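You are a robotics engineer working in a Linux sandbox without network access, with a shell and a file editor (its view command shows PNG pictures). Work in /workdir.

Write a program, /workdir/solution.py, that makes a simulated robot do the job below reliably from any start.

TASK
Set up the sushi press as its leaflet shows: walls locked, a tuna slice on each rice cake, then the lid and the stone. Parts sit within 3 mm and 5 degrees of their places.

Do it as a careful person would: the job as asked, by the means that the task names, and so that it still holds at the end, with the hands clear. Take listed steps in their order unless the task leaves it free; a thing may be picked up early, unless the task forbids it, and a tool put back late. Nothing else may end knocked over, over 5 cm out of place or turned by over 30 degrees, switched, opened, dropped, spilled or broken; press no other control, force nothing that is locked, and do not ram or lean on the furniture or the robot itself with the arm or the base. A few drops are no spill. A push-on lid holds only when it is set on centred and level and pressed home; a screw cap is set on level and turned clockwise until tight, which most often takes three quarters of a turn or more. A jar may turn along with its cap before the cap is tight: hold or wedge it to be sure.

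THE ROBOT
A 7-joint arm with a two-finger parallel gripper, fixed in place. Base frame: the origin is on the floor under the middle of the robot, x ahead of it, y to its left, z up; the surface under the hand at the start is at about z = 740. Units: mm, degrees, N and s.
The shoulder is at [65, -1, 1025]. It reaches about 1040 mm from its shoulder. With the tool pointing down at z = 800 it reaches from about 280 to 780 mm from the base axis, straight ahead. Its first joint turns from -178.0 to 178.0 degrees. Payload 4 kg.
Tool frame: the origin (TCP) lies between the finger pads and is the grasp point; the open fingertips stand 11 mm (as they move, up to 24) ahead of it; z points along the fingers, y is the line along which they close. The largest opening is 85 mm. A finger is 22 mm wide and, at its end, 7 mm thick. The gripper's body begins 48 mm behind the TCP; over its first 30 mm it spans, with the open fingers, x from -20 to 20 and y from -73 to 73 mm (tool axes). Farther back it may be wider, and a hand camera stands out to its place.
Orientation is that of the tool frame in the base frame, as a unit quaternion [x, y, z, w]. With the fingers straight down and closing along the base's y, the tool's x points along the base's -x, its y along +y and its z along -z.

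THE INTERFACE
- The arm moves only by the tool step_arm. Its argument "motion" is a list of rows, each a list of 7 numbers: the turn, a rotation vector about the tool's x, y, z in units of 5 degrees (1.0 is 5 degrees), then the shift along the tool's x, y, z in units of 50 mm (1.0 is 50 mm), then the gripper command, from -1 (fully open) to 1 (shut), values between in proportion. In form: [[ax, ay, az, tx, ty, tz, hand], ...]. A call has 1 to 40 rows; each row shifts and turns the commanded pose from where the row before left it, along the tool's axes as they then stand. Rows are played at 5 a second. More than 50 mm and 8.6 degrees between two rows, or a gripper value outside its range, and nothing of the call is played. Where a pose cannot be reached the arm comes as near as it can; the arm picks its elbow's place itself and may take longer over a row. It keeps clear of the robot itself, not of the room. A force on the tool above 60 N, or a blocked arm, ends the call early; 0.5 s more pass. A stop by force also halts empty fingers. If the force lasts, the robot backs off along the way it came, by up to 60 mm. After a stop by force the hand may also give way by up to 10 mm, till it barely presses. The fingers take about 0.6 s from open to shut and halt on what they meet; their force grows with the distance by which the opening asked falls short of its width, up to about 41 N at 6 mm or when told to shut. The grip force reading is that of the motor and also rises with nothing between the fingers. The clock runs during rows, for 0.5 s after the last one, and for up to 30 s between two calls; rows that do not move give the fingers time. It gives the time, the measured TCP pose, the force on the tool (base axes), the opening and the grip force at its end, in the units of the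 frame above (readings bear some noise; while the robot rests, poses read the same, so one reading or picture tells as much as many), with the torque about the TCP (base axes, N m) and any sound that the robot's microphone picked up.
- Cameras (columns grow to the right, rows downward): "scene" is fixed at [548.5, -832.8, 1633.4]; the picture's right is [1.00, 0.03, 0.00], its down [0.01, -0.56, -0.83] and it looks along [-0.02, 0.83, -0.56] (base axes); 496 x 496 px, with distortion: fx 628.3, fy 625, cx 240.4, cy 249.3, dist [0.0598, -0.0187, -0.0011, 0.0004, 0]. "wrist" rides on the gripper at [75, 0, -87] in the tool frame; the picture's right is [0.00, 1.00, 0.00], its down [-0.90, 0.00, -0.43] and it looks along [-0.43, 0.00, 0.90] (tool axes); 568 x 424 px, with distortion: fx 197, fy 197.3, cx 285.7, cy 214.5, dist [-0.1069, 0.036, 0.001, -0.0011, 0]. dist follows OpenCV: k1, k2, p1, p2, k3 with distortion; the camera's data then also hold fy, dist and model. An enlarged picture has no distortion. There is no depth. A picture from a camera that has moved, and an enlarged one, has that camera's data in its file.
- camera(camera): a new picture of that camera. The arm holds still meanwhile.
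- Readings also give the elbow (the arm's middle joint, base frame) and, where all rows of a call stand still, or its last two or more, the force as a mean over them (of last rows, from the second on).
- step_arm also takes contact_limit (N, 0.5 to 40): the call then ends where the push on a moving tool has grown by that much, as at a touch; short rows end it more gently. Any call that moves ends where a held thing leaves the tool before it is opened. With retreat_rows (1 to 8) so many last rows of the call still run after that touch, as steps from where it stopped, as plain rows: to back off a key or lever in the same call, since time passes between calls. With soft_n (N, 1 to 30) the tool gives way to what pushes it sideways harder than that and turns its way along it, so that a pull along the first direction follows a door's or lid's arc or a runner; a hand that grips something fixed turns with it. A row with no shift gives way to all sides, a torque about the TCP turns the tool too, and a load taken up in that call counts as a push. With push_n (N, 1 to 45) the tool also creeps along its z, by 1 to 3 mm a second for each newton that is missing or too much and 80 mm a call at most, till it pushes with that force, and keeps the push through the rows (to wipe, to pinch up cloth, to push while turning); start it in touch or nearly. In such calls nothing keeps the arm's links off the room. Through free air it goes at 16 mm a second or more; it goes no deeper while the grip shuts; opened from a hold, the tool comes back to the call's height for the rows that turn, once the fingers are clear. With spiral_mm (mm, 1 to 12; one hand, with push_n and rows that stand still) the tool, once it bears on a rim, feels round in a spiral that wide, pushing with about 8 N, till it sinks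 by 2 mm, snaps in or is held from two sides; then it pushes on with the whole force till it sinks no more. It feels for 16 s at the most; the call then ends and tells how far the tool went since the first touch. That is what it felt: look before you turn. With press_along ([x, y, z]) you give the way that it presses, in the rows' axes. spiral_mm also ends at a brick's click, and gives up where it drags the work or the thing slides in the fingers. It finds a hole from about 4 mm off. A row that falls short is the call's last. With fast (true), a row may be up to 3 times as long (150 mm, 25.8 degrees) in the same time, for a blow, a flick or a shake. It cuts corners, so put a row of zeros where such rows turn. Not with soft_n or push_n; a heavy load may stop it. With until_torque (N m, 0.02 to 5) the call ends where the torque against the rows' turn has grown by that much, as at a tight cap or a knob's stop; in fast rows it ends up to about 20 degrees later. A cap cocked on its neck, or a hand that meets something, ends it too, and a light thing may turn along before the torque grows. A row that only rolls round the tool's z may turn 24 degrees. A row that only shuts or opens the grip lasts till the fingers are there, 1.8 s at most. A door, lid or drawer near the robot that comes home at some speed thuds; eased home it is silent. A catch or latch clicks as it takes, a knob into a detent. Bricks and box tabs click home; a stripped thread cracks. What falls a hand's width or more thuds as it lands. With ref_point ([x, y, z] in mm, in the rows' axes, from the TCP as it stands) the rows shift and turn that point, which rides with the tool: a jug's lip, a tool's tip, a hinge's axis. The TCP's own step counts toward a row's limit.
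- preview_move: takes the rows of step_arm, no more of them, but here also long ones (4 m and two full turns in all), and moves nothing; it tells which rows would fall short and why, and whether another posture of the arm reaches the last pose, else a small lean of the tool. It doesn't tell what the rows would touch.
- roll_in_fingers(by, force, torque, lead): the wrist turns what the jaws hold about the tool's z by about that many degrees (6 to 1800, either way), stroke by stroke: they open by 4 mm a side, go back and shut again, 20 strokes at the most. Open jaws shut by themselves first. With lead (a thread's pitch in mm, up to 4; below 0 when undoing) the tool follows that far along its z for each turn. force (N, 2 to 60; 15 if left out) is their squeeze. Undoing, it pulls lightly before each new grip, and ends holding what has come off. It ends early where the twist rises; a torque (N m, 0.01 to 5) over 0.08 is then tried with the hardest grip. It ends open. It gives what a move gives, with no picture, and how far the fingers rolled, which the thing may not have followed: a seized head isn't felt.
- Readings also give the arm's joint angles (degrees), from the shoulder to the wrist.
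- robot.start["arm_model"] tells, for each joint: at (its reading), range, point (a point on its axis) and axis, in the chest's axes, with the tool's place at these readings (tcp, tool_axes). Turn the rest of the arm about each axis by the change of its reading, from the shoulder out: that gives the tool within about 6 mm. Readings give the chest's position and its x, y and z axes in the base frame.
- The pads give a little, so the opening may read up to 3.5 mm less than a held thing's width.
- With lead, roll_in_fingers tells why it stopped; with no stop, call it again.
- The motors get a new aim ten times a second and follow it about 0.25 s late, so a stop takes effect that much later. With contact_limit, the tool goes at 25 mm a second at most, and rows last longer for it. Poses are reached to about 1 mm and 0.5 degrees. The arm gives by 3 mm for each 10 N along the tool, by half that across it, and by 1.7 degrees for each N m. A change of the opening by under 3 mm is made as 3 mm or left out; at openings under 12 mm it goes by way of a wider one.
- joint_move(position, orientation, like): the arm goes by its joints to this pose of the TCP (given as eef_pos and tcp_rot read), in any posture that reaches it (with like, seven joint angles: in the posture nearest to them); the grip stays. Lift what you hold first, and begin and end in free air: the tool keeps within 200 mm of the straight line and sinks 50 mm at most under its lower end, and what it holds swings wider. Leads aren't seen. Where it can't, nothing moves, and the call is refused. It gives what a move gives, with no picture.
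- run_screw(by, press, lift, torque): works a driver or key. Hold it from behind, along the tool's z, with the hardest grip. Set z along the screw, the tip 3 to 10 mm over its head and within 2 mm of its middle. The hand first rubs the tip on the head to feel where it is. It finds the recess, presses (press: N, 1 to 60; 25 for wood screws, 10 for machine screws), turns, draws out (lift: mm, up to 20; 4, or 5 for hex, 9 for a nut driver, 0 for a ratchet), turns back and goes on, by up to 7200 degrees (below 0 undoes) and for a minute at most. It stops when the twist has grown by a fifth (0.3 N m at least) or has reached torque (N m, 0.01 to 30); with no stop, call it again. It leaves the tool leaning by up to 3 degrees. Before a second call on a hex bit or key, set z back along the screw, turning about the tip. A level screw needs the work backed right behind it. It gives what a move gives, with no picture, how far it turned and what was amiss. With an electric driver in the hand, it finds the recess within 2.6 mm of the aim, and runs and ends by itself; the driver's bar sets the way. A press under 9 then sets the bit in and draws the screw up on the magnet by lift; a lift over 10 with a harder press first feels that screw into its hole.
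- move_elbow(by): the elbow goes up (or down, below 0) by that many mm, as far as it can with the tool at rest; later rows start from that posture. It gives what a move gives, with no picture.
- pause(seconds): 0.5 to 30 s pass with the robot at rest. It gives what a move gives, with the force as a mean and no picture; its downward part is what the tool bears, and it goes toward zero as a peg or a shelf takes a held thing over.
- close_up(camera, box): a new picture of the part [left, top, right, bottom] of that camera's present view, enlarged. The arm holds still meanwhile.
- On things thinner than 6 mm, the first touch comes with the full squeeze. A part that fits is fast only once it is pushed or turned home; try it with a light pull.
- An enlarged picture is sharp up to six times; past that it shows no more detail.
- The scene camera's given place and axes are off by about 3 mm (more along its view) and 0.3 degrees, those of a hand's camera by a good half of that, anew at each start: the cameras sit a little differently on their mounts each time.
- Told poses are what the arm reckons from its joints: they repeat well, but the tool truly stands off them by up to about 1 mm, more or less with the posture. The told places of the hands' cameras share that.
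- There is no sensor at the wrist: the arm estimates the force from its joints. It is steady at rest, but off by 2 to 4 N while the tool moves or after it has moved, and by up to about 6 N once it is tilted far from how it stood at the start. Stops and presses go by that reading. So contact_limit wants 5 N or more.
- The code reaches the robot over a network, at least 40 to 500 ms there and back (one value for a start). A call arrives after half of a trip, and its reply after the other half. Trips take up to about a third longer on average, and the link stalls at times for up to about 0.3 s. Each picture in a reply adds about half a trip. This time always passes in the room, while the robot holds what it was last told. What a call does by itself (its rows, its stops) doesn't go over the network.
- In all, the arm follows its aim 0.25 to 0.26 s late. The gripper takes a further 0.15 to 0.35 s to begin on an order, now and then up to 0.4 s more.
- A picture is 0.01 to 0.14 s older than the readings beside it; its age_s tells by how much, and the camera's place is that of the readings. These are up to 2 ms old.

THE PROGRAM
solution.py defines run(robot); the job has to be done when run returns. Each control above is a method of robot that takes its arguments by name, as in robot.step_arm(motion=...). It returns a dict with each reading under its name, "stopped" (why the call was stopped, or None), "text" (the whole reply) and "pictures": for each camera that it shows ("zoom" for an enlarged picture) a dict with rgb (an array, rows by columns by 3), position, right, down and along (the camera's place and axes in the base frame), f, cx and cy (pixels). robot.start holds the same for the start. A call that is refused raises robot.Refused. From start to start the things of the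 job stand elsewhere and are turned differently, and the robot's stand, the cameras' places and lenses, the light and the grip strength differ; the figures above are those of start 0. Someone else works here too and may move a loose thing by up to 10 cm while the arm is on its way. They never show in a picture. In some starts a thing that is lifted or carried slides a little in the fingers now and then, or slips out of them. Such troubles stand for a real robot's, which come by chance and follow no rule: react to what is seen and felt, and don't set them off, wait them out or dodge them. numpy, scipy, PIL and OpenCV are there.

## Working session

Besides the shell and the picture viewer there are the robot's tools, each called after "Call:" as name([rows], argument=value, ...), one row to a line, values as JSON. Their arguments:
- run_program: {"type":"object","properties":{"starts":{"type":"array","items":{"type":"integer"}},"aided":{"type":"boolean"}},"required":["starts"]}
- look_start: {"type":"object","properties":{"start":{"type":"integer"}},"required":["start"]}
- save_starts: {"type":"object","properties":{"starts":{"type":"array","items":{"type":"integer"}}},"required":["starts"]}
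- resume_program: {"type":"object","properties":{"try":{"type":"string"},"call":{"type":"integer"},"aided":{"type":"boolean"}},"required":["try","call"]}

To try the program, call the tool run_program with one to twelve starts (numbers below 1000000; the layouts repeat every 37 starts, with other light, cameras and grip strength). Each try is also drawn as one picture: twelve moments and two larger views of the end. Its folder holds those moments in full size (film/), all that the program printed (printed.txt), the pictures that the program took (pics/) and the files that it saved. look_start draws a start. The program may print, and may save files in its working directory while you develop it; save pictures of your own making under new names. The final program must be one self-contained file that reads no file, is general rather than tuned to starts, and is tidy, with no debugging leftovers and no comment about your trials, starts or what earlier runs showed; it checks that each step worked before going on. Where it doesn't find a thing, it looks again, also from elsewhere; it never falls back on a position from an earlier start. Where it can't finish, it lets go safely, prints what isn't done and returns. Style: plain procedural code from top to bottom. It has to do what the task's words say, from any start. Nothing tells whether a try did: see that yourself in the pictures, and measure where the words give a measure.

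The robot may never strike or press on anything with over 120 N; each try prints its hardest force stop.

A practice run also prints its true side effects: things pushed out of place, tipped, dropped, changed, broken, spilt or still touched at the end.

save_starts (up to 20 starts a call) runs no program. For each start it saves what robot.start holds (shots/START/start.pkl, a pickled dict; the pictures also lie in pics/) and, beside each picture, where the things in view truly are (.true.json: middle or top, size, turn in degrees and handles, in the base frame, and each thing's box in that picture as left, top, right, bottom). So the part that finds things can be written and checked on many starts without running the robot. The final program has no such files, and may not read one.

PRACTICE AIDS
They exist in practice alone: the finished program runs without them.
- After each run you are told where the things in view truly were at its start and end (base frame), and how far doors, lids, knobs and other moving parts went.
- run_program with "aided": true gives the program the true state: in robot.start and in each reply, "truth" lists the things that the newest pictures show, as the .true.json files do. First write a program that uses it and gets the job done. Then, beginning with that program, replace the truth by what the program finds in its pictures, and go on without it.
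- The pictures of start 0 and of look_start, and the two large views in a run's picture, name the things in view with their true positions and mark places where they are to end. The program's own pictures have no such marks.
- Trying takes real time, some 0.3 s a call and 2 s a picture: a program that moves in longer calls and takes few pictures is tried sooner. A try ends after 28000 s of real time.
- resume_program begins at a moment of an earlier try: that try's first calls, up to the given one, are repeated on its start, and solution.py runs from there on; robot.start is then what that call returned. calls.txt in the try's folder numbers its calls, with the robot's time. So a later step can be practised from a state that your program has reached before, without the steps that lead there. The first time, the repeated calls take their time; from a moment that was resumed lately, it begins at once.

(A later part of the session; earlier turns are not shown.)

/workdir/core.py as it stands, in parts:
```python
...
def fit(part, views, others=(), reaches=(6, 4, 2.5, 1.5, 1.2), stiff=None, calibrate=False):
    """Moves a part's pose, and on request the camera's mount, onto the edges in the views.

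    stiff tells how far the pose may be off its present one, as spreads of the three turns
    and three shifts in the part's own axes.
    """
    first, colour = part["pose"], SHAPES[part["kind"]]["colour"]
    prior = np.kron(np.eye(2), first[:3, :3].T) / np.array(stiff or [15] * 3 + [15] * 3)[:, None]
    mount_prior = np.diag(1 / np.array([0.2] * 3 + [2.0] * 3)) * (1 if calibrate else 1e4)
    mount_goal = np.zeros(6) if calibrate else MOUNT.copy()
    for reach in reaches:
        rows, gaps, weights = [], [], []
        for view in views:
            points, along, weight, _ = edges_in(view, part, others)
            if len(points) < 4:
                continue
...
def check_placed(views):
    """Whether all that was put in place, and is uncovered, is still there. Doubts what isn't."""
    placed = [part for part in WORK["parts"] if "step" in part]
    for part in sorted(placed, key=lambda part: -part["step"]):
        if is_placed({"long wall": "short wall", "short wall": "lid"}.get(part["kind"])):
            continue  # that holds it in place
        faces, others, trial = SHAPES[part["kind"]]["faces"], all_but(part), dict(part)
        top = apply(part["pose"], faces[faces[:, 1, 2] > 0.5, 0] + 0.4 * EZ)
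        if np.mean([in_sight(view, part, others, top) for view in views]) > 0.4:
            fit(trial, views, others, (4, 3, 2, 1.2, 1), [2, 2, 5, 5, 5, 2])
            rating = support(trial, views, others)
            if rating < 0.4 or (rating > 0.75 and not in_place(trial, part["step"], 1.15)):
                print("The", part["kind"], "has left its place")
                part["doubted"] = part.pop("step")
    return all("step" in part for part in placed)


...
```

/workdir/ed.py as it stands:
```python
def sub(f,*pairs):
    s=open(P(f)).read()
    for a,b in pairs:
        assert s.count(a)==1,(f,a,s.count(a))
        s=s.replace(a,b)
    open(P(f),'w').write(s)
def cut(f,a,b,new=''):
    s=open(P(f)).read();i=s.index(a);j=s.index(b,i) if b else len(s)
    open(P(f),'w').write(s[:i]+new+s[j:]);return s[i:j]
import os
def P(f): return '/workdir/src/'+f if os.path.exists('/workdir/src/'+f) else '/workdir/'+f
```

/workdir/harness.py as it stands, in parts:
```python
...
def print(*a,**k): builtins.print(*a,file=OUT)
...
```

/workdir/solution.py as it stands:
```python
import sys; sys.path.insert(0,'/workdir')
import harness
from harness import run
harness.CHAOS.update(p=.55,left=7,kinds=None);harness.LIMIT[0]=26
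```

```bash
cd /workdir && cat src/d_find.py src/e_arm.py
```

```text
# ---------------------------------------------------------------- finding things

CELL, LAYER = 2.5, 4.0  # spacing of the grid in which the evidence is gathered
COLOURS = ("wood", "grey", "rice", "tuna", "table")
SEEN = 0.58  # the support from which a part counts as being there
RESTS = {"+z": np.eye(3), "-z": turn(EX, 180), "+y": turn(EX, 90), "+x": turn(EY, -90),
         "-x": turn(EY, 90)}  # a part's axes, by the side that is up
LIES = {"base": ["+z"], "long wall": ["+z", "-z", "+y"], "short wall": ["+z", "-z", "+y", "+x"],
        "lid": ["+z", "-z", "+y"], "stone": ["+z", "+x"], "rice cake": ["+z", "+x"],
        "tuna slice": ["+z"]}


def slants(kind):
    """A part's axes for all the ways in which it may lean on something."""
    step = min(22.5, 900 / SHAPES[kind]["half"][0])
    widest = 180 if SHAPES[kind]["colour"] == "wood" else 70
    return [turn(EY, pitch) @ turn(EX, roll) for pitch in step * np.arange(4)
            for roll in np.arange(-180, 180, 22.5) if abs(roll) <= widest and (pitch or roll > 0)]


def clear_of(view, parts):
    """A picture that is 1 where neither these parts, the hand nor the picture's rim show."""
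    clear = np.zeros(view["rgb"].shape[:2], np.float32)
    clear[4:-4, 4:-4] = 1
    solids = [(part["pose"], box) for part in parts for box in SHAPES[part["kind"]]["boxes"]]
    if view["tool"] is not None:
        solids += [(view["tool"], box + [[-2], [2]]) for box in hand_boxes(view["width"])]
    for place, box in solids:
        pixels, local = project(view, apply(place, corners([box])))
        if local[:, 2].min() > 10:
            cv2.fillConvexPoly(clear, cv2.convexHull(pixels.astype(np.int32)), 0)
    return clear


def gather(views, centre, radius, top, ignored=()):
    """Edges and colours that the views show on level planes over a square of the table."""
    size, heights = int(2 * radius / CELL), np.arange(TABLE, top + LAYER, LAYER)
    corner = np.r_[centre[:2] - radius, TABLE]
    sums = np.zeros((len(heights), size, size, 3 + len(COLOURS)), np.float32)
    for view in views:
        back = inverse(camera_of(view))
        lens = np.array([[view["f"], 0, view["centre"][0]], [0, view["f"], view["centre"][1]],
                         [0, 0, 1]]) @ back[:3]
        blur = 0.4 * CELL * view["f"] / (camera_of(view)[2, 3] - TABLE)
        smooth = cv2.GaussianBlur(view["rgb"], (0, 0), blur)
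        tones = np.dstack([log_colour(smooth) * np.float32([1.5, 1.5, 1]), clear_of(view, ignored)])
        colours = np.dstack([colour_match(view, smooth, name, True) for name in COLOURS])
        for layer, z in zip(sums, heights):
            plane = lens @ [[CELL, 0, corner[0]], [0, CELL, corner[1]], [0, 0, z], [0, 0, 1]]
            flags = cv2.INTER_LINEAR | cv2.WARP_INVERSE_MAP
            flat = cv2.warpPerspective(tones, plane, (size, size), flags=flags)
            depth = plane[2, 0] * np.arange(size) + plane[2, 1] * np.arange(size)[:, None]
            seen = (cv2.erode(flat[..., 3], None) > 0.99) & (depth + plane[2, 2] > 0)
            dx, dy = (cv2.Sobel(flat, -1, k, 1 - k)[seen][:, :3] / 4 for k in (1, 0))
            energy = (dx ** 2 + dy ** 2).sum(1) + 0.12 ** 2
            matches = cv2.warpPerspective(colours, plane, (size, size), flags=flags)[seen]
            layer[seen] += np.c_[np.ones(len(dx)), (dy ** 2 - dx ** 2).sum(1) / energy,
                                 -2 * (dx * dy).sum(1) / energy, matches]
    count = sums[..., 0] + 0.3
    maps = {name: sums[..., 3 + k] / count for k, name in enumerate(COLOURS)}
    return dict(maps, edges=(sums[..., 1] + 1j * sums[..., 2]) / count, corner=corner,
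                room=(centre, radius, top))


def cells_of(grid, points):
    """Flat indices of the grid's cells at these points."""
    index = np.rint((points - grid["corner"]) / [CELL, CELL, LAYER]).astype(int)
    return np.ravel_multi_index(np.moveaxis(index, -1, 0)[::-1], grid["edges"].shape, mode="clip")


def unexplained(grid, known):
    """A copy of the grid without the evidence that these parts account for, with the room left."""
    free = np.ones(grid["edges"].shape, bool)
    for part in known:
        for low, high in SHAPES[part["kind"]]["boxes"]:
            points = np.mgrid[tuple(slice(a - 1, b + 1.1, 1.5) for a, b in zip(low, high))]
            free.ravel()[cells_of(grid, apply(part["pose"], points.reshape(3, -1).T))] = False
    return dict(grid, free=free, **{name: grid[name] * free for name in ("edges", *COLOURS)})


def template(kind, rest):
    """What shows from above of a part that lies this way: edge points, their ways, face points."""
    edges, faces = SHAPES[kind]["edges"] @ rest.T, SHAPES[kind]["faces"] @ rest.T
    edges, faces = edges[edges[:, 2:, 2].max(1) > 0.5], faces[faces[:, 1, 2] > 0.5, 0]
    above = SHAPES[kind]["boxes"], pose(axes=rest), EZ * 1e4
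    edges = edges[~shaded(*above, edges[:, 0] + 0.4 * (edges[:, 2] + edges[:, 3]))]
    faces = faces[~shaded(*above, faces + 0.4 * EZ)]
    edges, faces = edges[::1 + len(edges) // 140], faces[::1 + len(faces) // 50]
    return edges[:, 0], unit(edges[:, 1, :2]) @ [1, 1j], faces


def likeness(grid, colour, edge_cells, ways, face_cells):
    edges = (grid["edges"].ravel().take(edge_cells, mode="clip") * np.conj(ways ** 2)).real.mean(-1)
    return edges * grid[colour].ravel().take(face_cells, mode="clip").mean(-1)


def guesses(grid, kind, rest, feet, count):
    """The best level poses for a part that lies this way, with its foot at one of these heights."""
    colour, (edges, ways, faces) = SHAPES[kind]["colour"], template(kind, rest)
    half = abs(rest) @ SHAPES[kind]["half"]
    spots = np.mgrid[:grid["edges"].shape[1]:2, :grid["edges"].shape[1]:2, :1].reshape(3, -1).T
    middle = faces[np.hypot(*faces[:, :2].T).argmin(), 2] * EZ
    core = inner_points(kind) @ rest.T
    found = []
    for foot in feet:
        places = grid["corner"] + CELL * spots + EZ * (foot - TABLE + half[2])
        places = places[grid[colour].ravel()[cells_of(grid, places + middle)] > 0.3]
        if not len(places):
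            continue
        origin = np.r_[grid["corner"][:2] + CELL * 60, places[0, 2]]
        starts = (cells_of(grid, places) - cells_of(grid, origin))[:, None]
        for yaw in np.arange(0, 180 if abs(rest[2, 2]) > 0.99 else 360, 300 / half[:2].max()):
            on_edges, on_faces, in_core = (
                cells_of(grid, apply(pose(origin, turn(EZ, yaw)), points))
                for points in (edges, faces, core[::1 + len(core) // 30]))
            tinted = grid[colour].ravel().take(starts + on_faces[::5], mode="clip").mean(1)
            kept = np.nonzero(tinted > 0.3)[0]
            free = grid["free"].ravel().take(starts[kept] + in_core, mode="clip").mean(1)
            kept = kept[free > 0.8]
            scores = likeness(grid, colour, starts[kept] + on_edges,
                              ways * np.exp(1j * np.radians(yaw)), starts[kept] + on_faces)
            found += [(scores[k], places[kept[k]], yaw) for k in np.argsort(-scores)[:12]]
    best = []
    for _, spot, yaw in sorted(found, key=lambda guess: -guess[0]):
        if all(np.hypot(*(spot - other)[:2]) > 18 or abs(wrapped(2 * (yaw - way))) > 50
               for other, way in best):
            best.append((spot, yaw))
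            if len(best) == count:
                break
    return [pose(spot, turn(EZ, yaw)) for spot, yaw in best]


def polished(grid, kind, rest, place):
    """A guess, improved by trying poses around it, tilted ones too. Gives score and pose."""
    edges, ways, faces = template(kind, rest)
    random, width = np.random.default_rng(0), np.array([6.0, 6, 3, 4, 4, 3])
    for _ in range(7):
        changes = random.normal(0, width, (200, 6))
        axes = Rotation.from_rotvec(np.radians(changes[:, :3])).as_matrix() @ place[:3, :3]
        cells = [cells_of(grid, points @ axes.transpose(0, 2, 1) + place[:3, 3]
                          + changes[:, None, 3:]) for points in (edges, faces)]
        scores = likeness(grid, SHAPES[kind]["colour"], cells[0],
                          ways * (axes[:, 0, :1] + 1j * axes[:, 1, :1]), cells[1])
        best = np.argsort(-scores)[:16]
        place = nudged(place, changes[best].mean(0))
        width = 0.4 * width + 0.6 * changes[best].std(0)
    return scores[best].mean(), place @ pose(axes=rest)


def support(part, views, others):
    """How well the views bear a part out, from 0 to 1: by its outline and by its colour."""
    model = SHAPES[part["kind"]]
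    hits, tries, colour = np.zeros(3), np.zeros(3), []
    for view in views:
        points, along, weight, index = edges_in(view, part, others)
        if len(points) < 4:
            continue
        gap, strength, _, local = match_edges(view, points, along, model["colour"], 3)
        slack = 0.8 + 0.7 * local[:, 2] / view["f"]
        ways = model["edges"][index, 1]
        hits += (weight * ramp(strength, 0.01, 0.04) * ramp(abs(gap), 1.6 * slack, slack)) @ ways
        tries += weight @ ways
        normals = model["faces"][:, 1] @ part["pose"][:3, :3].T
        points = apply(part["pose"], model["faces"][:, 0]) + 0.4 * normals
        seen, on_top = in_sight(view, part, others, points), normals[:, 2] > 0.5
        points = points[seen & on_top if (seen & on_top).sum() > 3 else seen]
        if len(points):
            rgb = sample(view["rgb"], project(view, points)[0][None])[0]
            colour += list(colour_match(view, rgb, model["colour"]))
    share = np.sqrt(tries)
    outline = share @ (hits / (tries + 1)) / max(share.sum(), 1)
    return outline * ramp(np.sum(colour) / (len(colour) + 1), 0.1, 0.7)


def overlap(part, other):
    """Whether two parts would take up the same room."""
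    for a, b in ((part, other), (other, part)):
        points = apply(inverse(b["pose"]) @ a["pose"], inner_points(a["kind"]))
        if within(SHAPES[b["kind"]]["boxes"], points).mean() > 0.04:
            return True
    return False


def candidates(kind, poses, count, views, known):
    """So many of the best-scored poses, all different, fitted to the views and rated."""
    found, tried = [], []
    for score, place in sorted(poses, key=lambda guess: -guess[0]):
        part = {"kind": kind, "pose": place, "score": score}
        repeated = any(abs((inverse(place) @ other)[:3, 3]).max() < 5
                       and abs(place[:3, 0] @ other[:3, 0]) > 0.99
                       and place[2, :3] @ other[2, :3] > 0.99 for other in tried)
        if len(tried) < count and not repeated and not any(overlap(part, other) for other in known):
            tried.append(place)
            fit(part, views, known, (5, 3, 2, 1.5))
            found.append(dict(part, support=support(part, views, known)))
    return found


def best_of(found, wanted, known, least):
    """The best-supported parts of the wanted kinds that leave room for each other."""
    chosen, wanted = [], list(wanted)
    for part in sorted(found, key=lambda part: -part["support"] - 0.03 * part["pose"][2, 2]):
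        if (part["support"] > least and part["kind"] in wanted
                and not any(overlap(part, other) for other in known + chosen)):
            chosen.append(part)
            wanted.remove(part["kind"])
    return chosen


def search(views, grid, wanted, known, feet, likely=(), fallen=False):
    """The parts of the wanted kinds (one entry for each) that the views show beside the known.

    likely holds kinds and poses that are tried whatever the grid shows. Parts that may have
    fallen are looked for at all slants, unless they are plainly seen lying level: first by
    what sticks out from the known parts, then in front of these too.
    """
    found, grid = [], unexplained(grid, known)
    more = [unexplained(gather(views, *grid["room"], known), known), grid] if fallen else []
    for kind in sorted(set(wanted)):
        count = wanted.count(kind)
        poses = [polished(grid, kind, RESTS[side], place) for side in LIES[kind]
                 for place in guesses(grid, kind, RESTS[side], feet, 6 + 3 * count)]
        hunches = [(1, place) for name, place in likely if name == kind]
        found += candidates(kind, poses + hunches, 6 + 4 * count + len(hunches), views, known)
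        for evidence in more:
            if len(best_of(found, [kind] * count, known, 0.85)) < count:
                poses = [polished(evidence, kind, rest, place) for rest in slants(kind)
                         for place in guesses(evidence, kind, rest, feet, 3 + count)]
                found += candidates(kind, poses, 40, views, known)
    return best_of(found, wanted, known, SEEN)

# ---------------------------------------------------------------- the arm

SHOULDER = np.array([60.0, 0.0, 1025.0])
UPPER_ARM, FOREARM, HAND = 420.8, 314.4, 309.5
STRETCH = 729.0  # the farthest that the wrist is asked to go from the shoulder
BEND = 111.0  # the most that the wrist is asked to bend
BACK = pose(-45 * EZ)  # from a grip to the pose from which it is approached
DOWN = np.diag([1.0, -1.0, -1.0])  # fingers down, the camera on the far side
SIGHT = np.array([-0.43, 0, 0.9])  # where the hand's camera looks, in the tool frame
ARM = {}  # the robot, its last readings and the opening asked of it


class Setback(Exception):
    """A step went wrong in a way that calls for a new look and another try."""


class Slip(Setback):
    """The hand has stopped feeling what it held."""


class GiveUp(Exception):
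    """The job can't be finished."""


def tool_pose(readings=None):
    readings = readings or ARM["readings"]
    return pose(readings["eef_pos"], Rotation.from_quat(readings["tcp_rot"]).as_matrix())


def wrist_of(tool):
    return tool[:3, 3] - HAND * tool[:3, 2] - SHOULDER


def joints_for(tool):
    """The joint angles that give a pose with the elbow up."""
    wrist = wrist_of(tool)
    span = np.linalg.norm(wrist)
    rise, dip = (np.degrees(np.arccos(min(1, (a ** 2 + span ** 2 - b ** 2) / (2 * a * span))))
                 for a, b in ((UPPER_ARM, FOREARM), (FOREARM, UPPER_ARM)))
    pitch = np.degrees(np.arccos(wrist[2] / span))
    hand = (turn(EZ, heading(wrist)) @ turn(EY, pitch + dip)).T @ tool[:3, :3] @ turn(EZ, 180)
    bend = np.degrees(np.arccos(np.clip(hand[2, 2], -1, 1)))
    roll = heading([hand[0, 0] + hand[1, 1], hand[1, 0] - hand[0, 1]])
    swivel = heading(hand[:, 2])
    if abs(swivel) > 100:
        swivel, bend = wrapped(swivel + 180), -bend
    return np.array([heading(wrist), pitch - rise, 0, rise + dip, -swivel, bend,
                     wrapped(swivel - roll)])


def reachable(tool):
    """Whether the arm takes this pose with some room left in every joint."""
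    wrist = wrist_of(tool)
    return (270 < np.linalg.norm(wrist) <= STRETCH + 0.5 and np.hypot(*wrist[:2]) > 190
            and (abs(joints_for(tool)[5:]) < [BEND + 0.5, 160]).all())


def overreach(place, ways):
    """How far the arm is overstretched or its wrist overbent, with the fingers along these ways."""
    wrists = place - HAND * ways - SHOULDER
    spans = np.linalg.norm(wrists, axis=1)
    pitch = np.arccos(wrists[:, 2] / spans) + np.arccos(np.clip(
        (FOREARM ** 2 + spans ** 2 - UPPER_ARM ** 2) / (2 * FOREARM * spans), -1, 1))
    forearms = np.c_[np.sin(pitch)[:, None] * unit(wrists[:, :2]), np.cos(pitch)]
    bends = np.degrees(np.arccos(np.clip((forearms * ways).sum(1), -1, 1)))
    return np.maximum(spans - STRETCH, 0) + np.maximum(bends - BEND, 0)


def leaned(tool):
    """The pose, leaned outward about its TCP as far as the arm's reach asks for."""
    if not overreach(tool[:3, 3], tool[None, :3, 2])[0]:
        return tool
    leans = np.arange(0, 60, 0.25)[:, None] * (turn(EZ, heading(tool[:3, 3] - SHOULDER)) @ -EY)
    ways = Rotation.from_rotvec(np.radians(leans)).apply(tool[:3, 2])
    return nudged(tool, np.r_[leans[overreach(tool[:3, 3], ways).argmin()], 0, 0, 0])


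def to_polar(tool):
    """Bearing, range and height of a pose, its lean (two angles) and its twist."""
    offset = tool[:3, 3] - SHOULDER
    axes = turn(EZ, -heading(offset)) @ tool[:3, :3]
    lean = unit(np.cross(-EZ, axes[:, 2])) * np.arccos(np.clip(-axes[2, 2], -1, 1))
    twist = heading(Rotation.from_rotvec(-lean).apply(axes[:, 0]))
    return np.r_[heading(offset), np.hypot(*offset[:2]), tool[2, 3], np.degrees(lean[:2]), twist]


def from_polar(polar):
    bearing = turn(EZ, polar[0])
    lean = Rotation.from_rotvec(np.radians([polar[3], polar[4], 0])).as_matrix()
    return pose(bearing @ [polar[1], 0, polar[2]] + SHOULDER * [1, 1, 0],
                bearing @ lean @ turn(EZ, polar[5]) @ DOWN)


def straight(start, end, step, turn_step=5):
    """Poses along the straight way, at most a step apart."""
    change = np.r_[turn_between(start, end), end[:3, 3] - start[:3, 3]]
    count = 1 + int(max(np.linalg.norm(change[3:]) / step, np.linalg.norm(change[:3]) / turn_step))
    return [nudged(start, change * (k + 1) / count) for k in range(count)]


def arc(start, end):
    """Poses that sweep round the robot, start and end gently, and don't wind up the wrist."""
    a, b = to_polar(start), to_polar(end)
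    knots = [from_polar(a + (b - a) * t) for t in np.linspace(0, 1, 5)]
    count = 1 + int(sum(max(np.linalg.norm(q[:3, 3] - p[:3, 3]) / 33,
                            np.linalg.norm(turn_between(p, q)) / 6)
                        for p, q in zip(knots, knots[1:])))
    times = np.arange(count + 1) / count
    return [from_polar(a + (b - a) * t) for t in times - np.sin(2 * np.pi * times) / 22]


def rows_for(path):
    """The rows of step_arm that lead the tool along these poses."""
    rows, last = [], tool_pose()
    for goal in path:
        for here in straight(last, leaned(goal), 49, 8.4):
            step = inverse(last) @ here
            rows.append(np.r_[turn_between(np.eye(4), step) / 5, step[:3, 3] / 50,
                              1 - ARM["opening"] / 42.5].tolist())
            last = here
    return rows


def falls_short(path):
    """Whether the arm, from its present posture, would be unable to follow these poses."""
    while len(rows_for(path)) > 40:
        path = path[:-1]
    text = ARM["robot"].preview_move(motion=rows_for(path))["text"]
    return any(float(mm) > 4 or float(angle) > 3
               for mm, angle in re.findall(r"short by ([\d.]+) mm and ([\d.]+) degrees", text))


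def go_by_joints(goal):
    """Takes the arm to a pose in free air and to its elbow-up posture there, if it can."""
    try:
        ARM["readings"] = ARM["robot"].joint_move(
            position=goal[:3, 3].tolist(), like=joints_for(goal).tolist(),
            orientation=Rotation.from_matrix(goal[:3, :3]).as_quat().tolist())
    except ARM["robot"].Refused as reason:
        print("The arm keeps its posture:", reason)


def play(path, **options):
    """Sends the tool along these poses. Gives why it was stopped, or None."""
    joints = ARM["readings"]["joint angles"]
    if joints[1] > 80 and abs(joints[2]) > 35:  # the elbow has swung out and hangs low
        ARM["readings"] = ARM["robot"].move_elbow(by=200)
    rows = rows_for(path)
    for first in range(0, len(rows), 40):
        ARM["readings"] = ARM["robot"].step_arm(motion=rows[first:first + 40], **options)
        stopped = ARM["readings"]["stopped"]
        if stopped and "left the tool" in stopped:
            raise Slip(stopped)
        if stopped:
            return stopped
    return None


def follow(path):
    """Moves through free air."""
    stopped = play(path)
    if stopped:
        raise Setback(stopped)


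def settle(goal, within_mm=0.35):
    """Goes straight to a pose nearby and works off what is left."""
    for _ in range(4):
        here = tool_pose()
        if (np.linalg.norm(here[:3, 3] - goal[:3, 3]) < within_mm
                and np.linalg.norm(turn_between(here, leaned(goal))) < 0.7 * within_mm):
            return
        follow(straight(here, goal, 15))
    if (np.linalg.norm(tool_pose()[:3, 3] - goal[:3, 3]) > 3
            or np.linalg.norm(turn_between(tool_pose(), leaned(goal))) > 2):
        raise Setback("the arm doesn't get to its pose")


def feel_to(goal, force):
    """Goes straight to a pose or to a touch. Gives how far short of the pose it ended."""
    way = unit(goal[:3, 3] - tool_pose()[:3, 3])
    play(straight(tool_pose(), goal, 5), contact_limit=force)
    return (goal[:3, 3] - tool_pose()[:3, 3]) @ way


def set_opening(width):
    """Drives the fingers to an opening. Gives the opening that results."""
    ARM["opening"] = float(np.clip(width, 0, 85))
    ARM["readings"] = ARM["robot"].step_arm(motion=[[0] * 6 + [1 - ARM["opening"] / 42.5]])
    return ARM["readings"]["gripper_width"]


def snap(points=None):
    """An enlarged picture of these points, or of all that lies ahead of the fingers."""
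    first, tool = ARM["robot"].start, tool_pose()
    picture = first["pictures"]["wrist"]
    size = np.array(picture["rgb"].shape[1::-1])
    low, high = size * [0.19, 0], size * [0.81, 0.63]
    if points is not None:
        camera = inverse(tool_pose(first)) @ told_camera(picture)
        local = apply(inverse(tool @ camera), points)
        rays = local[:, :2] / np.maximum(local[:, 2:], 30)
        rays *= 1 + picture["dist"][0] * np.minimum((rays ** 2).sum(1, keepdims=True), 0.8)
        pixels = picture["f"] * rays + [picture["cx"], picture["cy"]]
        low = np.clip(pixels.min(0) - 14, 0, size - 80)
        high = np.clip(pixels.max(0) + 14, low + 80, size)
    reply = ARM["robot"].close_up(camera="wrist", box=[int(v) for v in (*low, *high)])
    return make_view(reply["pictures"]["zoom"], tool, ARM["readings"]["gripper_width"])
```

```bash
cd /workdir && cat src/f_plan.py; python -m pyflakes core.py 2>&1 | head
```

```text
# ---------------------------------------------------------------- choosing grips and ways

# The parts as last seen, the outline of the robot and of all places where parts were (extent,
# with its sides as the fence), the tool's poses where the present step went wrong, and what
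# the survey adds about the table.
WORK = {}
FOOD = ("rice cake", "tuna slice")
BOARD = 8.0  # the height allowed for whatever flat thing covers the table
# Where a part may be held: closing axis, middle and half sizes of the piece between the pads,
# and offsets along the part.
HOLDS = {
    "long wall": [(k, (0, 0, 0), (102, 6, 24), (0, -20, 20, -42, 42, -62, 62)) for k in (1, 2)],
    "short wall": [(k, (0, 0, 0), (50, 6, 24), (0, -14, 14, -28, 28)) for k in (1, 2)],
    "lid": [(0, (0, 0, 8), (8, 20, 9), (-48, 48)), (1, (0, 0, -9), (74, 25, 8), (0, -20, 20))],
    "stone": [(k, (0, 0, 0), (37, 23, 22.5), (0, -12, 12)) for k in (0, 1, 2)],
    "rice cake": [(k, (0, 0, 0), (23.5, 23.5, 10), (0,)) for k in (0, 1)],
    "tuna slice": [(k, (0, 0, 0), (23, 23, 5.5), (0,)) for k in (0, 1)],
}


def all_but(part):
    """The known parts without this one, or without the one that it is a planned stand-in for."""
    return [other for other in WORK["parts"] if other is not part.get("of", part)]


def cloud(part):
    model = SHAPES[part["kind"]]
    return apply(part["pose"], np.vstack([model["edges"][:, 0], model["faces"][:, 0]]))


def beyond_fence(spots):
    return (spots @ WORK["fence"][:, :2].T + WORK["fence"][:, 2]).max(-1)


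def bare_share(points):
    """How many of these points, as a share, lie over table that has been seen bare."""
    cells = (points[None, :, :2] - WORK["spots"][0, 0]) / CELL
    return sample(WORK["bare"].astype(np.float32), cells).mean()


def whole_hand(width):
    """The hand with its camera and the wrist behind it."""
    return np.vstack([hand_boxes(width), [[(38, -22, -112), (92, 22, -76)],
                                          [(-42, -42, -HAND - 40), (42, 42, -150)]]])


@functools.cache
def grips(kind):
    """The ways to hold a part: tool poses in the part's frame, widths, and how poor each is."""
    pad = np.array([(x, 0, -z) for x in spread(-11, 11, 3, 0) for z in spread(0, 24, 1, 0)])
    found = []
    for (axis, middle, half, offsets), angle in itertools.product(HOLDS[kind], range(48)):
        across, half = np.eye(3)[axis], np.array(half)
        along = turn(across, 7.5 * angle) @ np.eye(3)[axis - 1]
        axes = np.array([np.cross(across, along), across, along]).T
        face = np.argmax(abs(along) / half)
        for offset, depth in itertools.product(offsets, (22, 16, 13, 10.5, 9, 7.5)):
            short = (half[face] - depth + 11 * abs(axes[face, 0])) / abs(along[face])
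            tip = pose(middle + offset * EX - short * along, axes)
            sides = [apply(tip, pad + side * (half[axis] - 0.5) * EY) for side in (1, -1)]
            touched = [points[within(SHAPES[kind]["boxes"], points)] for points in sides]
            area = 3.1 * min(len(points) for points in touched)
            if area > 60:
                lever = np.linalg.norm(np.cross(np.vstack(touched).mean(0), across))
                cost = 300 / area + (lever / 40) ** 2 + 0.3 * max(depth - 13, 0) * (kind in FOOD)
                found += [(tip @ pose(-fingertip(2 * half[axis]) * EZ, turn(EZ, roll)),
                           2 * half[axis], cost) for roll in (0, 180)]
    return [np.array(column) for column in zip(*found)]


def obstacles(part):
    """Points on all that a hand at this part may meet, the part itself included."""
    points = [cloud(other) for other in all_but(part)]
    foot = cloud(part)[:, 2].min()
    level = TABLE + BOARD if foot < TABLE + 2 else min(foot, TABLE + BOARD)
    covered = WORK["covered"][np.hypot(*(WORK["covered"] - part["pose"][:2, 3]).T) < 170]
    points = np.vstack(points + [cloud(part), np.c_[covered, np.full(len(covered), level)]])
    return points[np.linalg.norm(points - part["pose"][:3, 3], axis=1) < 330]


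def clearance(tool, width, opening, points):
    """The least gap between the points and a hand that opens from width to opening.

    The hand must also keep above the table, and near the room that the job's things take up.
    """
    boxes = whole_hand(opening)
    boxes[:4, 1, 2] += fingertip(width) - fingertip(opening)
    hand = apply(tool, corners(boxes))
    gap = min(hand[:, 2].min() - TABLE,
              (70 + 0.5 * (hand[:, 2] - TABLE) - beyond_fence(hand[:, :2])).min())
    local = apply(inverse(tool), points)
    local = local[(abs(local[:, :2]) < 105).all(1) & (local[:, 2] < 35)][:, None]
    gaps = np.maximum(boxes[:, 0] - local, local - boxes[:, 1]).max(-1)
    return min(gap, (gaps - 5 * (boxes[:, 1, 2] < -40)).min(initial=99))


def room_for_hand(tool, width, points, plays):
    """How far the fingers can open past the width here, and what that lack of room costs."""
    for play_mm in plays:
        if width + play_mm <= 85 and clearance(tool, width, width + play_mm, points) > 0.9:
            return width + play_mm, 12 / play_mm
    tight = clearance(tool, width, width + plays[-1], points)
    return width + plays[-1], 8 - 2 * tight if tight > -1.5 else np.inf


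def posture_cost(tool):
    """What it costs the arm to take this pose and the one from which it is approached."""
    taken = [leaned(tool), leaned(tool @ BACK)]
    lean, farther = (np.linalg.norm(turn_between(tool, other)) for other in taken)
    if max(lean, farther - 2) > 6 or not all(reachable(other) for other in taken):
        return np.inf
    mishaps = sum(np.linalg.norm(turn_between(other, tool)) < 18
                  for other in WORK["mishaps"] if np.hypot(*(other - tool)[:2, 3]) < 60)
    return (max(lean, farther - 2) / 2.5) ** 2 + (to_polar(tool)[5] / 130) ** 4 + 4 * mishaps


def needed_lift(tool, width, opening, points):
    """How far above this pose the hand has to stay to be clear of the points."""
    lift = 0
    while lift < 45:
        gap = clearance(shifted(tool, lift * EZ), width, opening, points)
        if gap > 1:
            break
        lift += 1.2 - gap
    return lift


def best_move(part, goals, steepest, takes):
    """The best grip to take a part to one of the goals, the tool there tilted by steepest at most.

    takes keeps what has been worked out about each grip on the part as it lies.
    """
    frames, widths, costs = grips(part["kind"])
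    start = part["pose"] @ frames
    options = []
    for goal in goals:
        end = goal @ frames
        tilts = np.degrees(np.arccos(np.clip([-start[:, 2, 2], -end[:, 2, 2]], -1, 1)))
        over = [np.linalg.norm(tools[:, :3, 3] - HAND * tools[:, :3, 2] - SHOULDER, axis=1)
                - STRETCH for tools in (start, end)]
        aslant = np.degrees(np.arccos(-end[:, 2, :3] @ SIGHT)) - 26
        total = (costs + ((tilts / 22) ** 2 + (np.maximum(over, 0) / 20) ** 2).sum(0)
                 + (np.maximum(aslant, 0) / 18) ** 2)
        low = np.minimum(*[tools[:, 2, 3] + fingertip(widths) * tools[:, 2, 2]
                           - 11 * abs(tools[:, 2, 0]) for tools in (start, end)])
        usable = (tilts[0] < 62) & (tilts[1] < steepest) & (np.max(over, 0) < 32) & (low > TABLE)
        around = obstacles({"kind": part["kind"], "pose": goal, "of": part.get("of", part)})
        options += [(total[k], k, goal, around) for k in np.nonzero(usable)[0]]
    here, best, tried = obstacles(part), {"cost": np.inf}, 0
    for cost, k, goal, there in sorted(options, key=lambda option: option[0]):
        if cost + 2 > best["cost"] or tried > 150:
            break
        if k not in takes:
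            strain = posture_cost(start[k])
            opening, lack = (room_for_hand(start[k], widths[k], here, (18, 12, 8, 5))
                             if strain < np.inf else (0, 0))
            takes[k] = opening, strain + lack, lack
        cost += takes[k][1]
        if cost < best["cost"]:
            cost += posture_cost(goal @ frames[k])
        if cost < best["cost"]:
            tried += 1
            lift = 0
            if part["kind"] in FOOD:  # where the fingers have no room, food drops the last bit
                lift = needed_lift(goal @ frames[k], widths[k], widths[k] + 6, there)
            goal = shifted(goal, lift * EZ)
            release, lack = room_for_hand(goal @ frames[k], widths[k], there, (12, 6))
            if cost + lack + lift / 20 < best["cost"]:
                best = {"cost": cost + lack + lift / 20, "grip": frames[k], "width": widths[k],
                        "opening": takes[k][0], "lack": takes[k][2], "release": release,
                        "goal": goal, "lift": lift}
    return best if best["cost"] < np.inf else None


def spare_places(part, turns):
    """Sets of poses, with these axes, that put a part on the bare table: one set for each spot."""
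    bare, spots = WORK["bare"].astype(np.uint8), WORK["spots"]
    for other in all_but(part):
        outline = np.int32((cloud(other)[:, :2] - spots[0, 0]) / CELL)
        cv2.fillConvexPoly(bare, cv2.convexHull(outline), 0)
    room = CELL * cv2.distanceTransform(bare, cv2.DIST_L2, 3)
    worth = (np.minimum(room, 110) - 0.25 * abs(np.linalg.norm(spots - SHOULDER[:2], axis=-1) - 520)
             - 0.1 * np.linalg.norm(spots - WORK["base"]["pose"][:2, 3], axis=-1))
    worth[(room < 25) | (beyond_fence(spots) > 40)] = -np.inf
    while worth.max() > -np.inf:
        spot, places = spots.reshape(-1, 2)[worth.argmax()], []
        for axes in turns:
            place = pose([*spot, TABLE + abs(axes[2]) @ SHAPES[part["kind"]]["half"]], axes)
            foot = (cloud({"kind": part["kind"], "pose": place})[None, :, :2] - spots[0, 0]) / CELL
            if sample(room, foot).min() > 12:
                places.append(place)
        worth[np.linalg.norm(spots - spot, axis=-1) < (70 if places else 25)] = -np.inf
        if places:
            yield places


def fall_risk(kind, place):
    """What it costs that a part on its end would not land on the bare table if it fell over."""
    reach = 2 * SHAPES[kind]["half"][0] * (abs(place[2, 0]) > 0.7)
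    line = place[:2, 3] + np.linspace(-reach, reach, 21)[:, None] * place[:2, 1]
    return 15 * (1 - bare_share(line))


def all_round(rests):
    return [turn(EZ, yaw) @ rest for rest in rests for yaw in range(0, 360, 30)]


def nearer_upright(place):
    """The ways to lie that follow on this pose: a part is righted by way of standing on its end."""
    return [RESTS[side] for side in
            (["+z"] if max(abs(place[2, 0]), place[2, 2]) > 0.7 else ["+x", "-x"])]


def plan(part, goals):
    """A move to one of the goals or, if there is none, to a stop on the table on the way there."""
    kind, takes = part["kind"], {}
    steepest = 10 if kind in FOOD else 16 if "wall" in kind else 47
    move = best_move(part, goals, steepest, takes)
    if move:
        return dict(move, in_press=True)
    for rests in (nearer_upright(part["pose"]), [levelled(part["pose"])[:3, :3]]):
        for places in itertools.islice(spare_places(part, all_round(rests)), 3):
            moves = filter(None, (best_move(part, [place], 62, takes) for place in places))
            moves = [dict(move, cost=move["cost"] + fall_risk(kind, move["goal"]))
                     for move in moves]
            ways = []
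            for move in sorted(moves, key=lambda move: move["cost"])[:6]:
                there, retakes = {"kind": kind, "pose": move["goal"], "of": part}, {}
                onward = spare_places(there, all_round(nearer_upright(there["pose"])))
                ahead = best_move(there, goals, steepest, retakes)
                cost = ahead["cost"] if ahead else 8 + (
                    best_move(there, next(onward, []), 62, retakes) or {"cost": np.inf})["cost"]
                ways.append(dict(move, cost=move["cost"] + cost, in_press=False))
            best = min(ways, key=lambda way: way["cost"], default=None)
            if best and best["cost"] < np.inf:
                return best
    return None


def lifted(tool, margin):
    """The pose, raised until the hand and what it holds are so far above all other parts."""
    held, points = WORK["held"], corners(whole_hand(ARM["opening"]))
    if held:
        load = apply(inverse(held["grip"]), corners(SHAPES[held["kind"]]["boxes"]))
        points = np.vstack([points, load])
    tops = [cloud(part)[:, 2].max() for part in WORK["parts"] if part is not held]
    floor = max(tops + [TABLE + 60]) + margin
    return shifted(tool, EZ * max(0, floor - apply(tool, points)[:, 2].min()))


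def way_to(goal):
    """Poses that lead up, across above all the parts, and down to the goal."""
    here = tool_pose()
    across = [lifted(tool, 18) for tool in arc(here, goal)]
    up = straight(here, across[0], 22) if across[0][2, 3] > here[2, 3] + 1 else []
    down = straight(across[-1], goal, 22) if across[-1][2, 3] > goal[2, 3] + 1 else []
    return up + across[1:] + down


def aloft(tool):
    """A pose like this one, high up and well within reach."""
    polar = to_polar(tool)
    polar[1] = np.clip(polar[1], 430, 520)
    return leaned(lifted(from_polar(polar), 170))


def travel(goal):
    """Takes the tool to a pose. A posture that doesn't lead there is changed high up in the air."""
    joints, empty = ARM["readings"]["joint angles"], not WORK["held"]
    if empty and abs(joints[2]) > 25:
        ARM["readings"] = ARM["robot"].move_elbow(by=250)
    path = way_to(goal)
    if (empty and abs(joints[4]) > 110) or falls_short(path):
        follow(way_to(aloft(tool_pose())))
        go_by_joints(aloft(goal))
        path = way_to(goal)
    follow(path)
python3.13: No module named pyflakes
```

```bash
cd /workdir && cat build.sh; python - <<'E'
import pickle,glob,json,numpy as np
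R=[]
for f in sorted(glob.glob('shots/*/start.pkl')):
    s=pickle.load(open(f,'rb'))
    R.append([*s['chest position'],*s['eef_pos']])
R=np.array(R);print(len(R),R.min(0),R.max(0))
E
grep -n -B3 -A2 "^# ------" core.py | head -70
```

```text
#!/bin/bash
cd /workdir; cat src/[a-z]_*.py > core.py
37 [-2.0000e-01 -2.0000e-01  1.0246e+03  8.1400e+01 -2.7540e+02  9.8320e+02] [2.000e-01 2.000e-01 1.025e+03 5.407e+02 4.515e+02 1.092e+03]
16-EX, EY, EZ = np.eye(3)
17-
18-
19:# ---------------------------------------------------------------- poses
20-
21-def turn(axis, angle):
--
71-    return (angle + 180) % 360 - 180
72-
73-
74:# ---------------------------------------------------------------- shapes
75-
76-def mirrored(x, y, z):
--
159-                    + mirrored((-38, 38), (-45, 45), (-150, -80)))
160-
161-
162:# ---------------------------------------------------------------- fitting shapes to pictures
163-
164-MOUNT = np.zeros(6)  # how the hand's camera sits off its told place, in its own axes
--
358-        MOUNT[:] += change[6:] * calibrate
359-
360-
361:# ---------------------------------------------------------------- finding things
362-
363-CELL, LAYER = 2.5, 4.0  # spacing of the grid in which the evidence is gathered
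--
589-                found += candidates(kind, poses, 40, views, known)
590-    return best_of(found, wanted, known, SEEN)
591-
592:# ---------------------------------------------------------------- the arm
593-
594-SHOULDER = np.array([60.0, 0.0, 1025.0])
--
798-    reply = ARM["robot"].close_up(camera="wrist", box=[int(v) for v in (*low, *high)])
799-    return make_view(reply["pictures"]["zoom"], tool, ARM["readings"]["gripper_width"])
800-
801:# ---------------------------------------------------------------- choosing grips and ways
802-
803-# The parts as last seen, the outline of the robot and of all places where parts were (extent,
--
1076-        path = way_to(goal)
1077-    follow(path)
1078-
1079:# ---------------------------------------------------------------- looking
1080-
1081-STEPS = [(kind, pose(place, turn(EZ, yaw))) for kind, yaw, places in [
--
1343-        for other in others if other["kind"] == part["kind"])
1344-
1345-
1346:# ---------------------------------------------------------------- handling
1347-
1348-SINKS = {"long wall": 8, "short wall": 48, "rice cake": 40, "tuna slice": 20, "lid": 9,
```

```bash
cd /workdir && python - <<'E'
from ed import *
sub('c_fit.py',('np.array(stiff or [15] * 3 + [15] * 3)','np.array(stiff or [15] * 6)'))
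sub('g_work.py',('''                part["doubted"] = part.pop("step")
''','''                del part["step"]
                part["doubted"] = True
'''))
import glob
fs=sorted(glob.glob('src/[a-z]_*.py'))
for i,f in enumerate(fs):
    s=open(f).read().strip('\n')+'\n'
    open(f,'w').write(('\n\n' if i else '')+s)
E
./build.sh; awk 'length>100' core.py; wc -l core.py; python - <<'E'
import ast,re
s=open('/workdir/core.py').read();t=ast.parse(s)
names=[n.name for n in t.body if isinstance(n,(ast.FunctionDef,ast.ClassDef))]+[x.id for n in t.body if isinstance(n,ast.Assign) for tg in n.targets for x in ast.walk(tg) if isinstance(x,ast.Name)]
print([n for n in names if len(re.findall(r'\b%s\b'%n,s))<2])
print('\n\n\n\n' in s, re.findall(r'open\(|pickle|truth',s))
E
cp core.py solution.py; cp core.py backup_v9.py; ls runs/031_*/ | head -30; ls runs/042_start150/pics | head; ls runs/042_start150/pics | wc -l; df -h /workdir | tail -1
```

```text
1737 core.py
['run']
False []
runs/031_start15/:
calls.txt
film
film.png
pics
printed.txt
solution.py

runs/031_start24/:
calls.txt
film
film.png
pics
printed.txt
solution.py

runs/031_start26/:
calls.txt
film
film.png
pics
printed.txt
solution.py

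runs/031_start27/:
calls.txt
film
film.png
pics
printed.txt
000_scene.json
000_scene.png
000_wrist.json
000_wrist.png
004_zoom.json
004_zoom.png
007_zoom.json
007_zoom.png
010_zoom.json
010_zoom.png
342
/dev/vda        252G   23G   59G  28% /
```

Call:
run_program(starts=[151,152,153,154,155,156])

```text
start 151: the program ran to its end; ended at 580 s after 497 calls; force stops 0; side effects: none; picture: runs/043_start151/film.png
truly, at the start (base frame, mm): press base middle [551.0, -196.0, 752.0], turned -166.0 degrees; long press wall middle [568.0, 23.0, 772.0], turned -90.0 degrees; short press wall middle [348.0, 82.0, 772.0], turned -94.0 degrees; long press wall middle [601.0, 112.0, 764.0], turned -90.0 degrees; short press wall middle [478.0, -37.0, 772.0], turned -90.0 degrees; rice cake middle [405.0, -450.0, 754.0], turned -80.0 degrees; tuna slice middle [419.0, -529.0, 749.0], turned -80.0 degrees; rice cake middle [476.0, -437.0, 754.0], turned -80.0 degrees; tuna slice middle [490.0, -516.0, 749.0], turned -80.0 degrees; rice cake middle [546.0, -424.0, 754.0], turned -80.0 degrees; tuna slice middle [561.0, -503.0, 749.0], turned -80.0 degrees; press lid middle [411.0, 150.0, 764.0], turned -93.0 degrees; press stone middle [329.0, -59.0, 768.0], turned -72.0 degrees; grinder nut middle [478.0, 360.0, 893.0], turned -90.0 degrees; grinder head middle [478.0, 360.0, 865.0], turned -90.0 degrees; draining board middle [468.0, 23.0, 747.0], turned -90.0 degrees
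truly, at the end (base frame, mm): press base middle [551.0, -197.0, 752.0], turned -166.0 degrees; long press wall middle [543.0, -166.0, 780.0], turned -166.0 degrees; short press wall middle [472.0, -216.0, 780.0], turned 104.0 degrees; long press wall middle [559.0, -228.0, 780.0], turned -166.0 degrees; short press wall middle [630.0, -178.0, 780.0], turned -75.0 degrees; press lid middle [550.0, -197.0, 812.0], turned -166.0 degrees; press stone middle [551.0, -197.0, 833.0], turned 14.0 degrees; draining board middle [468.0, 23.0, 747.0], turned -90.0 degrees; sushi plate middle [483.0, -476.0, 744.0], turned -80.0 degrees
Trying again: the rice cake isn't where it was

start 152: the program ran to its end; ended at 512 s after 479 calls; force stops 0; side effects: none; picture: runs/043_start152/film.png
truly, at the start (base frame, mm): press base middle [543.0, 200.0, 752.0], turned 72.0 degrees; long press wall middle [433.0, 476.0, 772.0], turned -48.0 degrees; short press wall middle [296.0, 327.0, 772.0], turned -165.0 degrees; long press wall middle [400.0, 446.0, 772.0], turned -48.0 degrees; short press wall middle [406.0, 372.0, 772.0], turned -48.0 degrees; rice cake middle [642.0, 20.0, 754.0], turned -46.0 degrees; tuna slice middle [697.0, -38.0, 749.0], turned -46.0 degrees; rice cake middle [694.0, 70.0, 754.0], turned -46.0 degrees; tuna slice middle [749.0, 12.0, 749.0], turned -46.0 degrees; rice cake middle [746.0, 120.0, 754.0], turned -46.0 degrees; tuna slice middle [801.0, 62.0, 749.0], turned -46.0 degrees; press lid middle [223.0, 463.0, 764.0], turned 138.0 degrees; press stone middle [384.0, 257.0, 768.0], turned 133.0 degrees; draining board middle [359.0, 409.0, 747.0], turned -48.0 degrees; grinder nut middle [154.0, 663.0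, 893.0], turned -45.0 degrees; grinder head middle [154.0, 663.0, 865.0], turned -45.0 degrees
truly, at the end (base frame, mm): press base middle [543.0, 200.0, 752.0], turned 72.0 degrees; long press wall middle [573.0, 190.0, 780.0], turned -108.0 degrees; short press wall middle [518.0, 123.0, 780.0], turned 162.0 degrees; long press wall middle [512.0, 210.0, 780.0], turned -108.0 degrees; short press wall middle [568.0, 278.0, 780.0], turned -18.0 degrees; press lid middle [542.0, 200.0, 812.0], turned 72.0 degrees; press stone middle [543.0, 201.0, 833.0], turned -108.0 degrees; draining board middle [359.0, 410.0, 747.0], turned -48.0 degrees; sushi plate middle [721.0, 41.0, 744.0], turned -46.0 degrees

start 153: the program ran to its end; ended at 709 s after 480 calls; force stops 0; side effects: none; picture: runs/043_start153/film.png
truly, at the start (base frame, mm): press base middle [540.0, 361.0, 752.0], turned 4.0 degrees; long press wall middle [350.0, 660.0, 772.0], turned -31.0 degrees; short press wall middle [253.0, 614.0, 772.0], turned -31.0 degrees; long press wall middle [327.0, 621.0, 772.0], turned -31.0 degrees; short press wall middle [355.0, 552.0, 772.0], turned -31.0 degrees; rice cake middle [587.0, 154.0, 754.0], turned -47.0 degrees; tuna slice middle [641.0, 95.0, 749.0], turned -47.0 degrees; rice cake middle [640.0, 202.0, 754.0], turned -47.0 degrees; tuna slice middle [694.0, 143.0, 749.0], turned -47.0 degrees; rice cake middle [693.0, 251.0, 754.0], turned -47.0 degrees; tuna slice middle [747.0, 192.0, 749.0], turned -47.0 degrees; press lid middle [178.0, 576.0, 765.0], turned -37.0 degrees; press stone middle [368.0, 457.0, 770.0], turned -40.0 degrees; draining board middle [299.0, 574.0, 747.0], turned -31.0 degrees
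truly, at the end (base frame, mm): press base middle [540.0, 361.0, 752.0], turned 4.0 degrees; long press wall middle [543.0, 330.0, 780.0], turned -176.0 degrees; short press wall middle [459.0, 356.0, 780.0], turned -86.0 degrees; long press wall middle [539.0, 394.0, 780.0], turned -176.0 degrees; short press wall middle [621.0, 367.0, 780.0], turned -86.0 degrees; press lid middle [541.0, 361.0, 812.0], turned 4.0 degrees; press stone middle [540.0, 362.0, 833.0], turned 4.0 degrees; sushi plate middle [667.0, 173.0, 744.0], turned -47.0 degrees; draining board middle [299.0, 574.0, 747.0], turned -31.0 degrees

start 154: the program ran to its end; ended at 1070 s after 540 calls; force stops 0; side effects: none; picture: runs/043_start154/film.png
truly, at the start (base frame, mm): press base middle [518.0, 319.0, 752.0], turned -129.0 degrees; long press wall middle [383.0, 515.0, 772.0], turned -46.0 degrees; short press wall middle [277.0, 496.0, 772.0], turned -46.0 degrees; long press wall middle [351.0, 484.0, 772.0], turned -46.0 degrees; short press wall middle [360.0, 410.0, 772.0], turned -46.0 degrees; rice cake middle [616.0, 52.0, 754.0], turned -30.0 degrees; tuna slice middle [685.0, 13.0, 749.0], turned -30.0 degrees; rice cake middle [651.0, 115.0, 754.0], turned -30.0 degrees; tuna slice middle [721.0, 75.0, 749.0], turned -30.0 degrees; rice cake middle [687.0, 178.0, 754.0], turned -30.0 degrees; tuna slice middle [756.0, 138.0, 749.0], turned -30.0 degrees; press lid middle [155.0, 479.0, 764.0], turned 144.0 degrees; press stone middle [311.0, 299.0, 770.0], turned -63.0 degrees; draining board middle [311.0, 446.0, 747.0], turned -46.0 degrees; sushi plate middle [686.0, 95.0, 744.0], turned -30.0 degrees
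truly, at the end (base frame, mm): press base middle [518.0, 319.0, 752.0], turned -129.0 degrees; long press wall middle [543.0, 299.0, 780.0], turned -129.0 degrees; short press wall middle [570.0, 382.0, 780.0], turned 140.0 degrees; long press wall middle [494.0, 340.0, 780.0], turned -129.0 degrees; short press wall middle [458.0, 388.0, 746.0], turned -130.0 degrees; rice cake middle [616.0, 52.0, 754.0], turned -30.0 degrees; tuna slice middle [685.0, 13.0, 749.0], turned -30.0 degrees; rice cake middle [651.0, 115.0, 754.0], turned -30.0 degrees; tuna slice middle [721.0, 75.0, 749.0], turned -30.0 degrees; rice cake middle [687.0, 178.0, 754.0], turned -30.0 degrees; tuna slice middle [756.0, 138.0, 749.0], turned -30.0 degrees; press lid middle [155.0, 479.0, 764.0], turned 144.0 degrees; press stone middle [311.0, 299.0, 770.0], turned -63.0 degrees; draining board middle [311.0, 446.0, 747.0], turned -46.0 degrees; grinder head middle [83.0, 663.0, 865.0], turned -45.0 degrees; grinder barrel middle [83.0, 663.0, 806.0], turned -45.0 degrees
Trying again: stopped in row 15: the held thing left the tool; the commanded pose is now the measured one
Trying again: there is no way to take the short wall
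Trying again: there is no way to take the short wall
Trying again: there is no way to take the short wall
Trying again: there is no way to take the short wall
Trying again: there is no way to take the short wall
Trying again: there is no way to take the short wall
Trying again: there is no way to take the short wall
Trying again: there is no way to take the short wall
Trying again: there is no way to take the short wall
Trying again: there is no way to take the short wall
Trying again: there is no way to take the short wall
Trying again: there is no way to take the short wall
Trying again: there is no way to take the short wall
Trying again: there is no way to take the short wall
Trying again: there is no way to take the short wall
Trying again: there is no way to take the short wall
Trying again: there is no way to take the short wall
Trying again: there is no way to take the short wall
Trying again: there is no way to take the short wall
Trying again: there is no way to take the short wall
Stopped: the short wall can't be brought to its place
Not done: short wall, rice cake, rice cake, rice cake, tuna slice, tuna slice, tuna slice, lid, stone

start 155: the program ran to its end; ended at 583 s after 547 calls; force stops 0; side effects: none; picture: runs/043_start155/film.png
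truly, at the start (base frame, mm): press base middle [462.0, -147.0, 752.0], turned -160.0 degrees; long press wall middle [567.0, 142.0, 772.0], turned -91.0 degrees; short press wall middle [315.0, 215.0, 746.0], turned 87.0 degrees; long press wall middle [522.0, 143.0, 772.0], turned -91.0 degrees; short press wall middle [476.0, 84.0, 772.0], turned -91.0 degrees; rice cake middle [373.0, -365.0, 754.0], turned -80.0 degrees; tuna slice middle [387.0, -444.0, 749.0], turned -80.0 degrees; rice cake middle [443.0, -352.0, 754.0], turned -80.0 degrees; tuna slice middle [458.0, -431.0, 749.0], turned -80.0 degrees; rice cake middle [514.0, -339.0, 754.0], turned -80.0 degrees; tuna slice middle [528.0, -418.0, 749.0], turned -80.0 degrees; press lid middle [398.0, 182.0, 765.0], turned -91.0 degrees; press stone middle [360.0, 22.0, 769.0], turned 130.0 degrees; draining board middle [467.0, 144.0, 747.0], turned -91.0 degrees; grinder nut middle [478.0, 460.0, 893.0], turned -90.0 degrees; box leaflet middle [842.0, 40.0, 873.0], turned -90.0 degrees
truly, at the end (base frame, mm): press base middle [462.0, -147.0, 752.0], turned -160.0 degrees; long press wall middle [473.0, -178.0, 780.0], turned -160.0 degrees; short press wall middle [386.0, -176.0, 780.0], turned 110.0 degrees; long press wall middle [451.0, -118.0, 780.0], turned -160.0 degrees; short press wall middle [538.0, -119.0, 780.0], turned 110.0 degrees; press lid middle [462.0, -148.0, 812.0], turned -160.0 degrees; press stone middle [462.0, -147.0, 833.0], turned -160.0 degrees; sushi plate middle [451.0, -391.0, 744.0], turned -80.0 degrees; draining board middle [467.0, 145.0, 747.0], turned -91.0 degrees

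start 156: the program ran to its end; ended at 583 s after 479 calls; force stops 0; side effects: none; picture: runs/043_start156/film.png
truly, at the start (base frame, mm): press base middle [460.0, 248.0, 752.0], turned -119.0 degrees; long press wall middle [383.0, 535.0, 772.0], turned -38.0 degrees; short press wall middle [228.0, 546.0, 770.0], turned -18.0 degrees; long press wall middle [356.0, 499.0, 772.0], turned -38.0 degrees; short press wall middle [376.0, 427.0, 772.0], turned -38.0 degrees; rice cake middle [572.0, 59.0, 754.0], turned -45.0 degrees; tuna slice middle [628.0, 2.0, 749.0], turned -45.0 degrees; rice cake middle [623.0, 110.0, 754.0], turned -45.0 degrees; tuna slice middle [680.0, 53.0, 749.0], turned -45.0 degrees; rice cake middle [675.0, 160.0, 754.0], turned -45.0 degrees; tuna slice middle [731.0, 104.0, 749.0], turned -45.0 degrees; press lid middle [186.0, 398.0, 765.0], turned 125.0 degrees; press stone middle [346.0, 348.0, 770.0], turned 52.0 degrees; sushi plate middle [652.0, 81.0, 744.0], turned -45.0 degrees
truly, at the end (base frame, mm): press base middle [459.0, 247.0, 752.0], turned -119.0 degrees; long press wall middle [487.0, 231.0, 780.0], turned -119.0 degrees; short press wall middle [420.0, 175.0, 780.0], turned -29.0 degrees; long press wall middle [431.0, 262.0, 780.0], turned -119.0 degrees; short press wall middle [499.0, 318.0, 780.0], turned -29.0 degrees; press lid middle [460.0, 247.0, 812.0], turned 60.0 degrees; press stone middle [460.0, 247.0, 833.0], turned 61.0 degrees; draining board middle [322.0, 456.0, 747.0], turned -38.0 degrees; sushi plate middle [652.0, 81.0, 744.0], turned -45.0 degrees
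```

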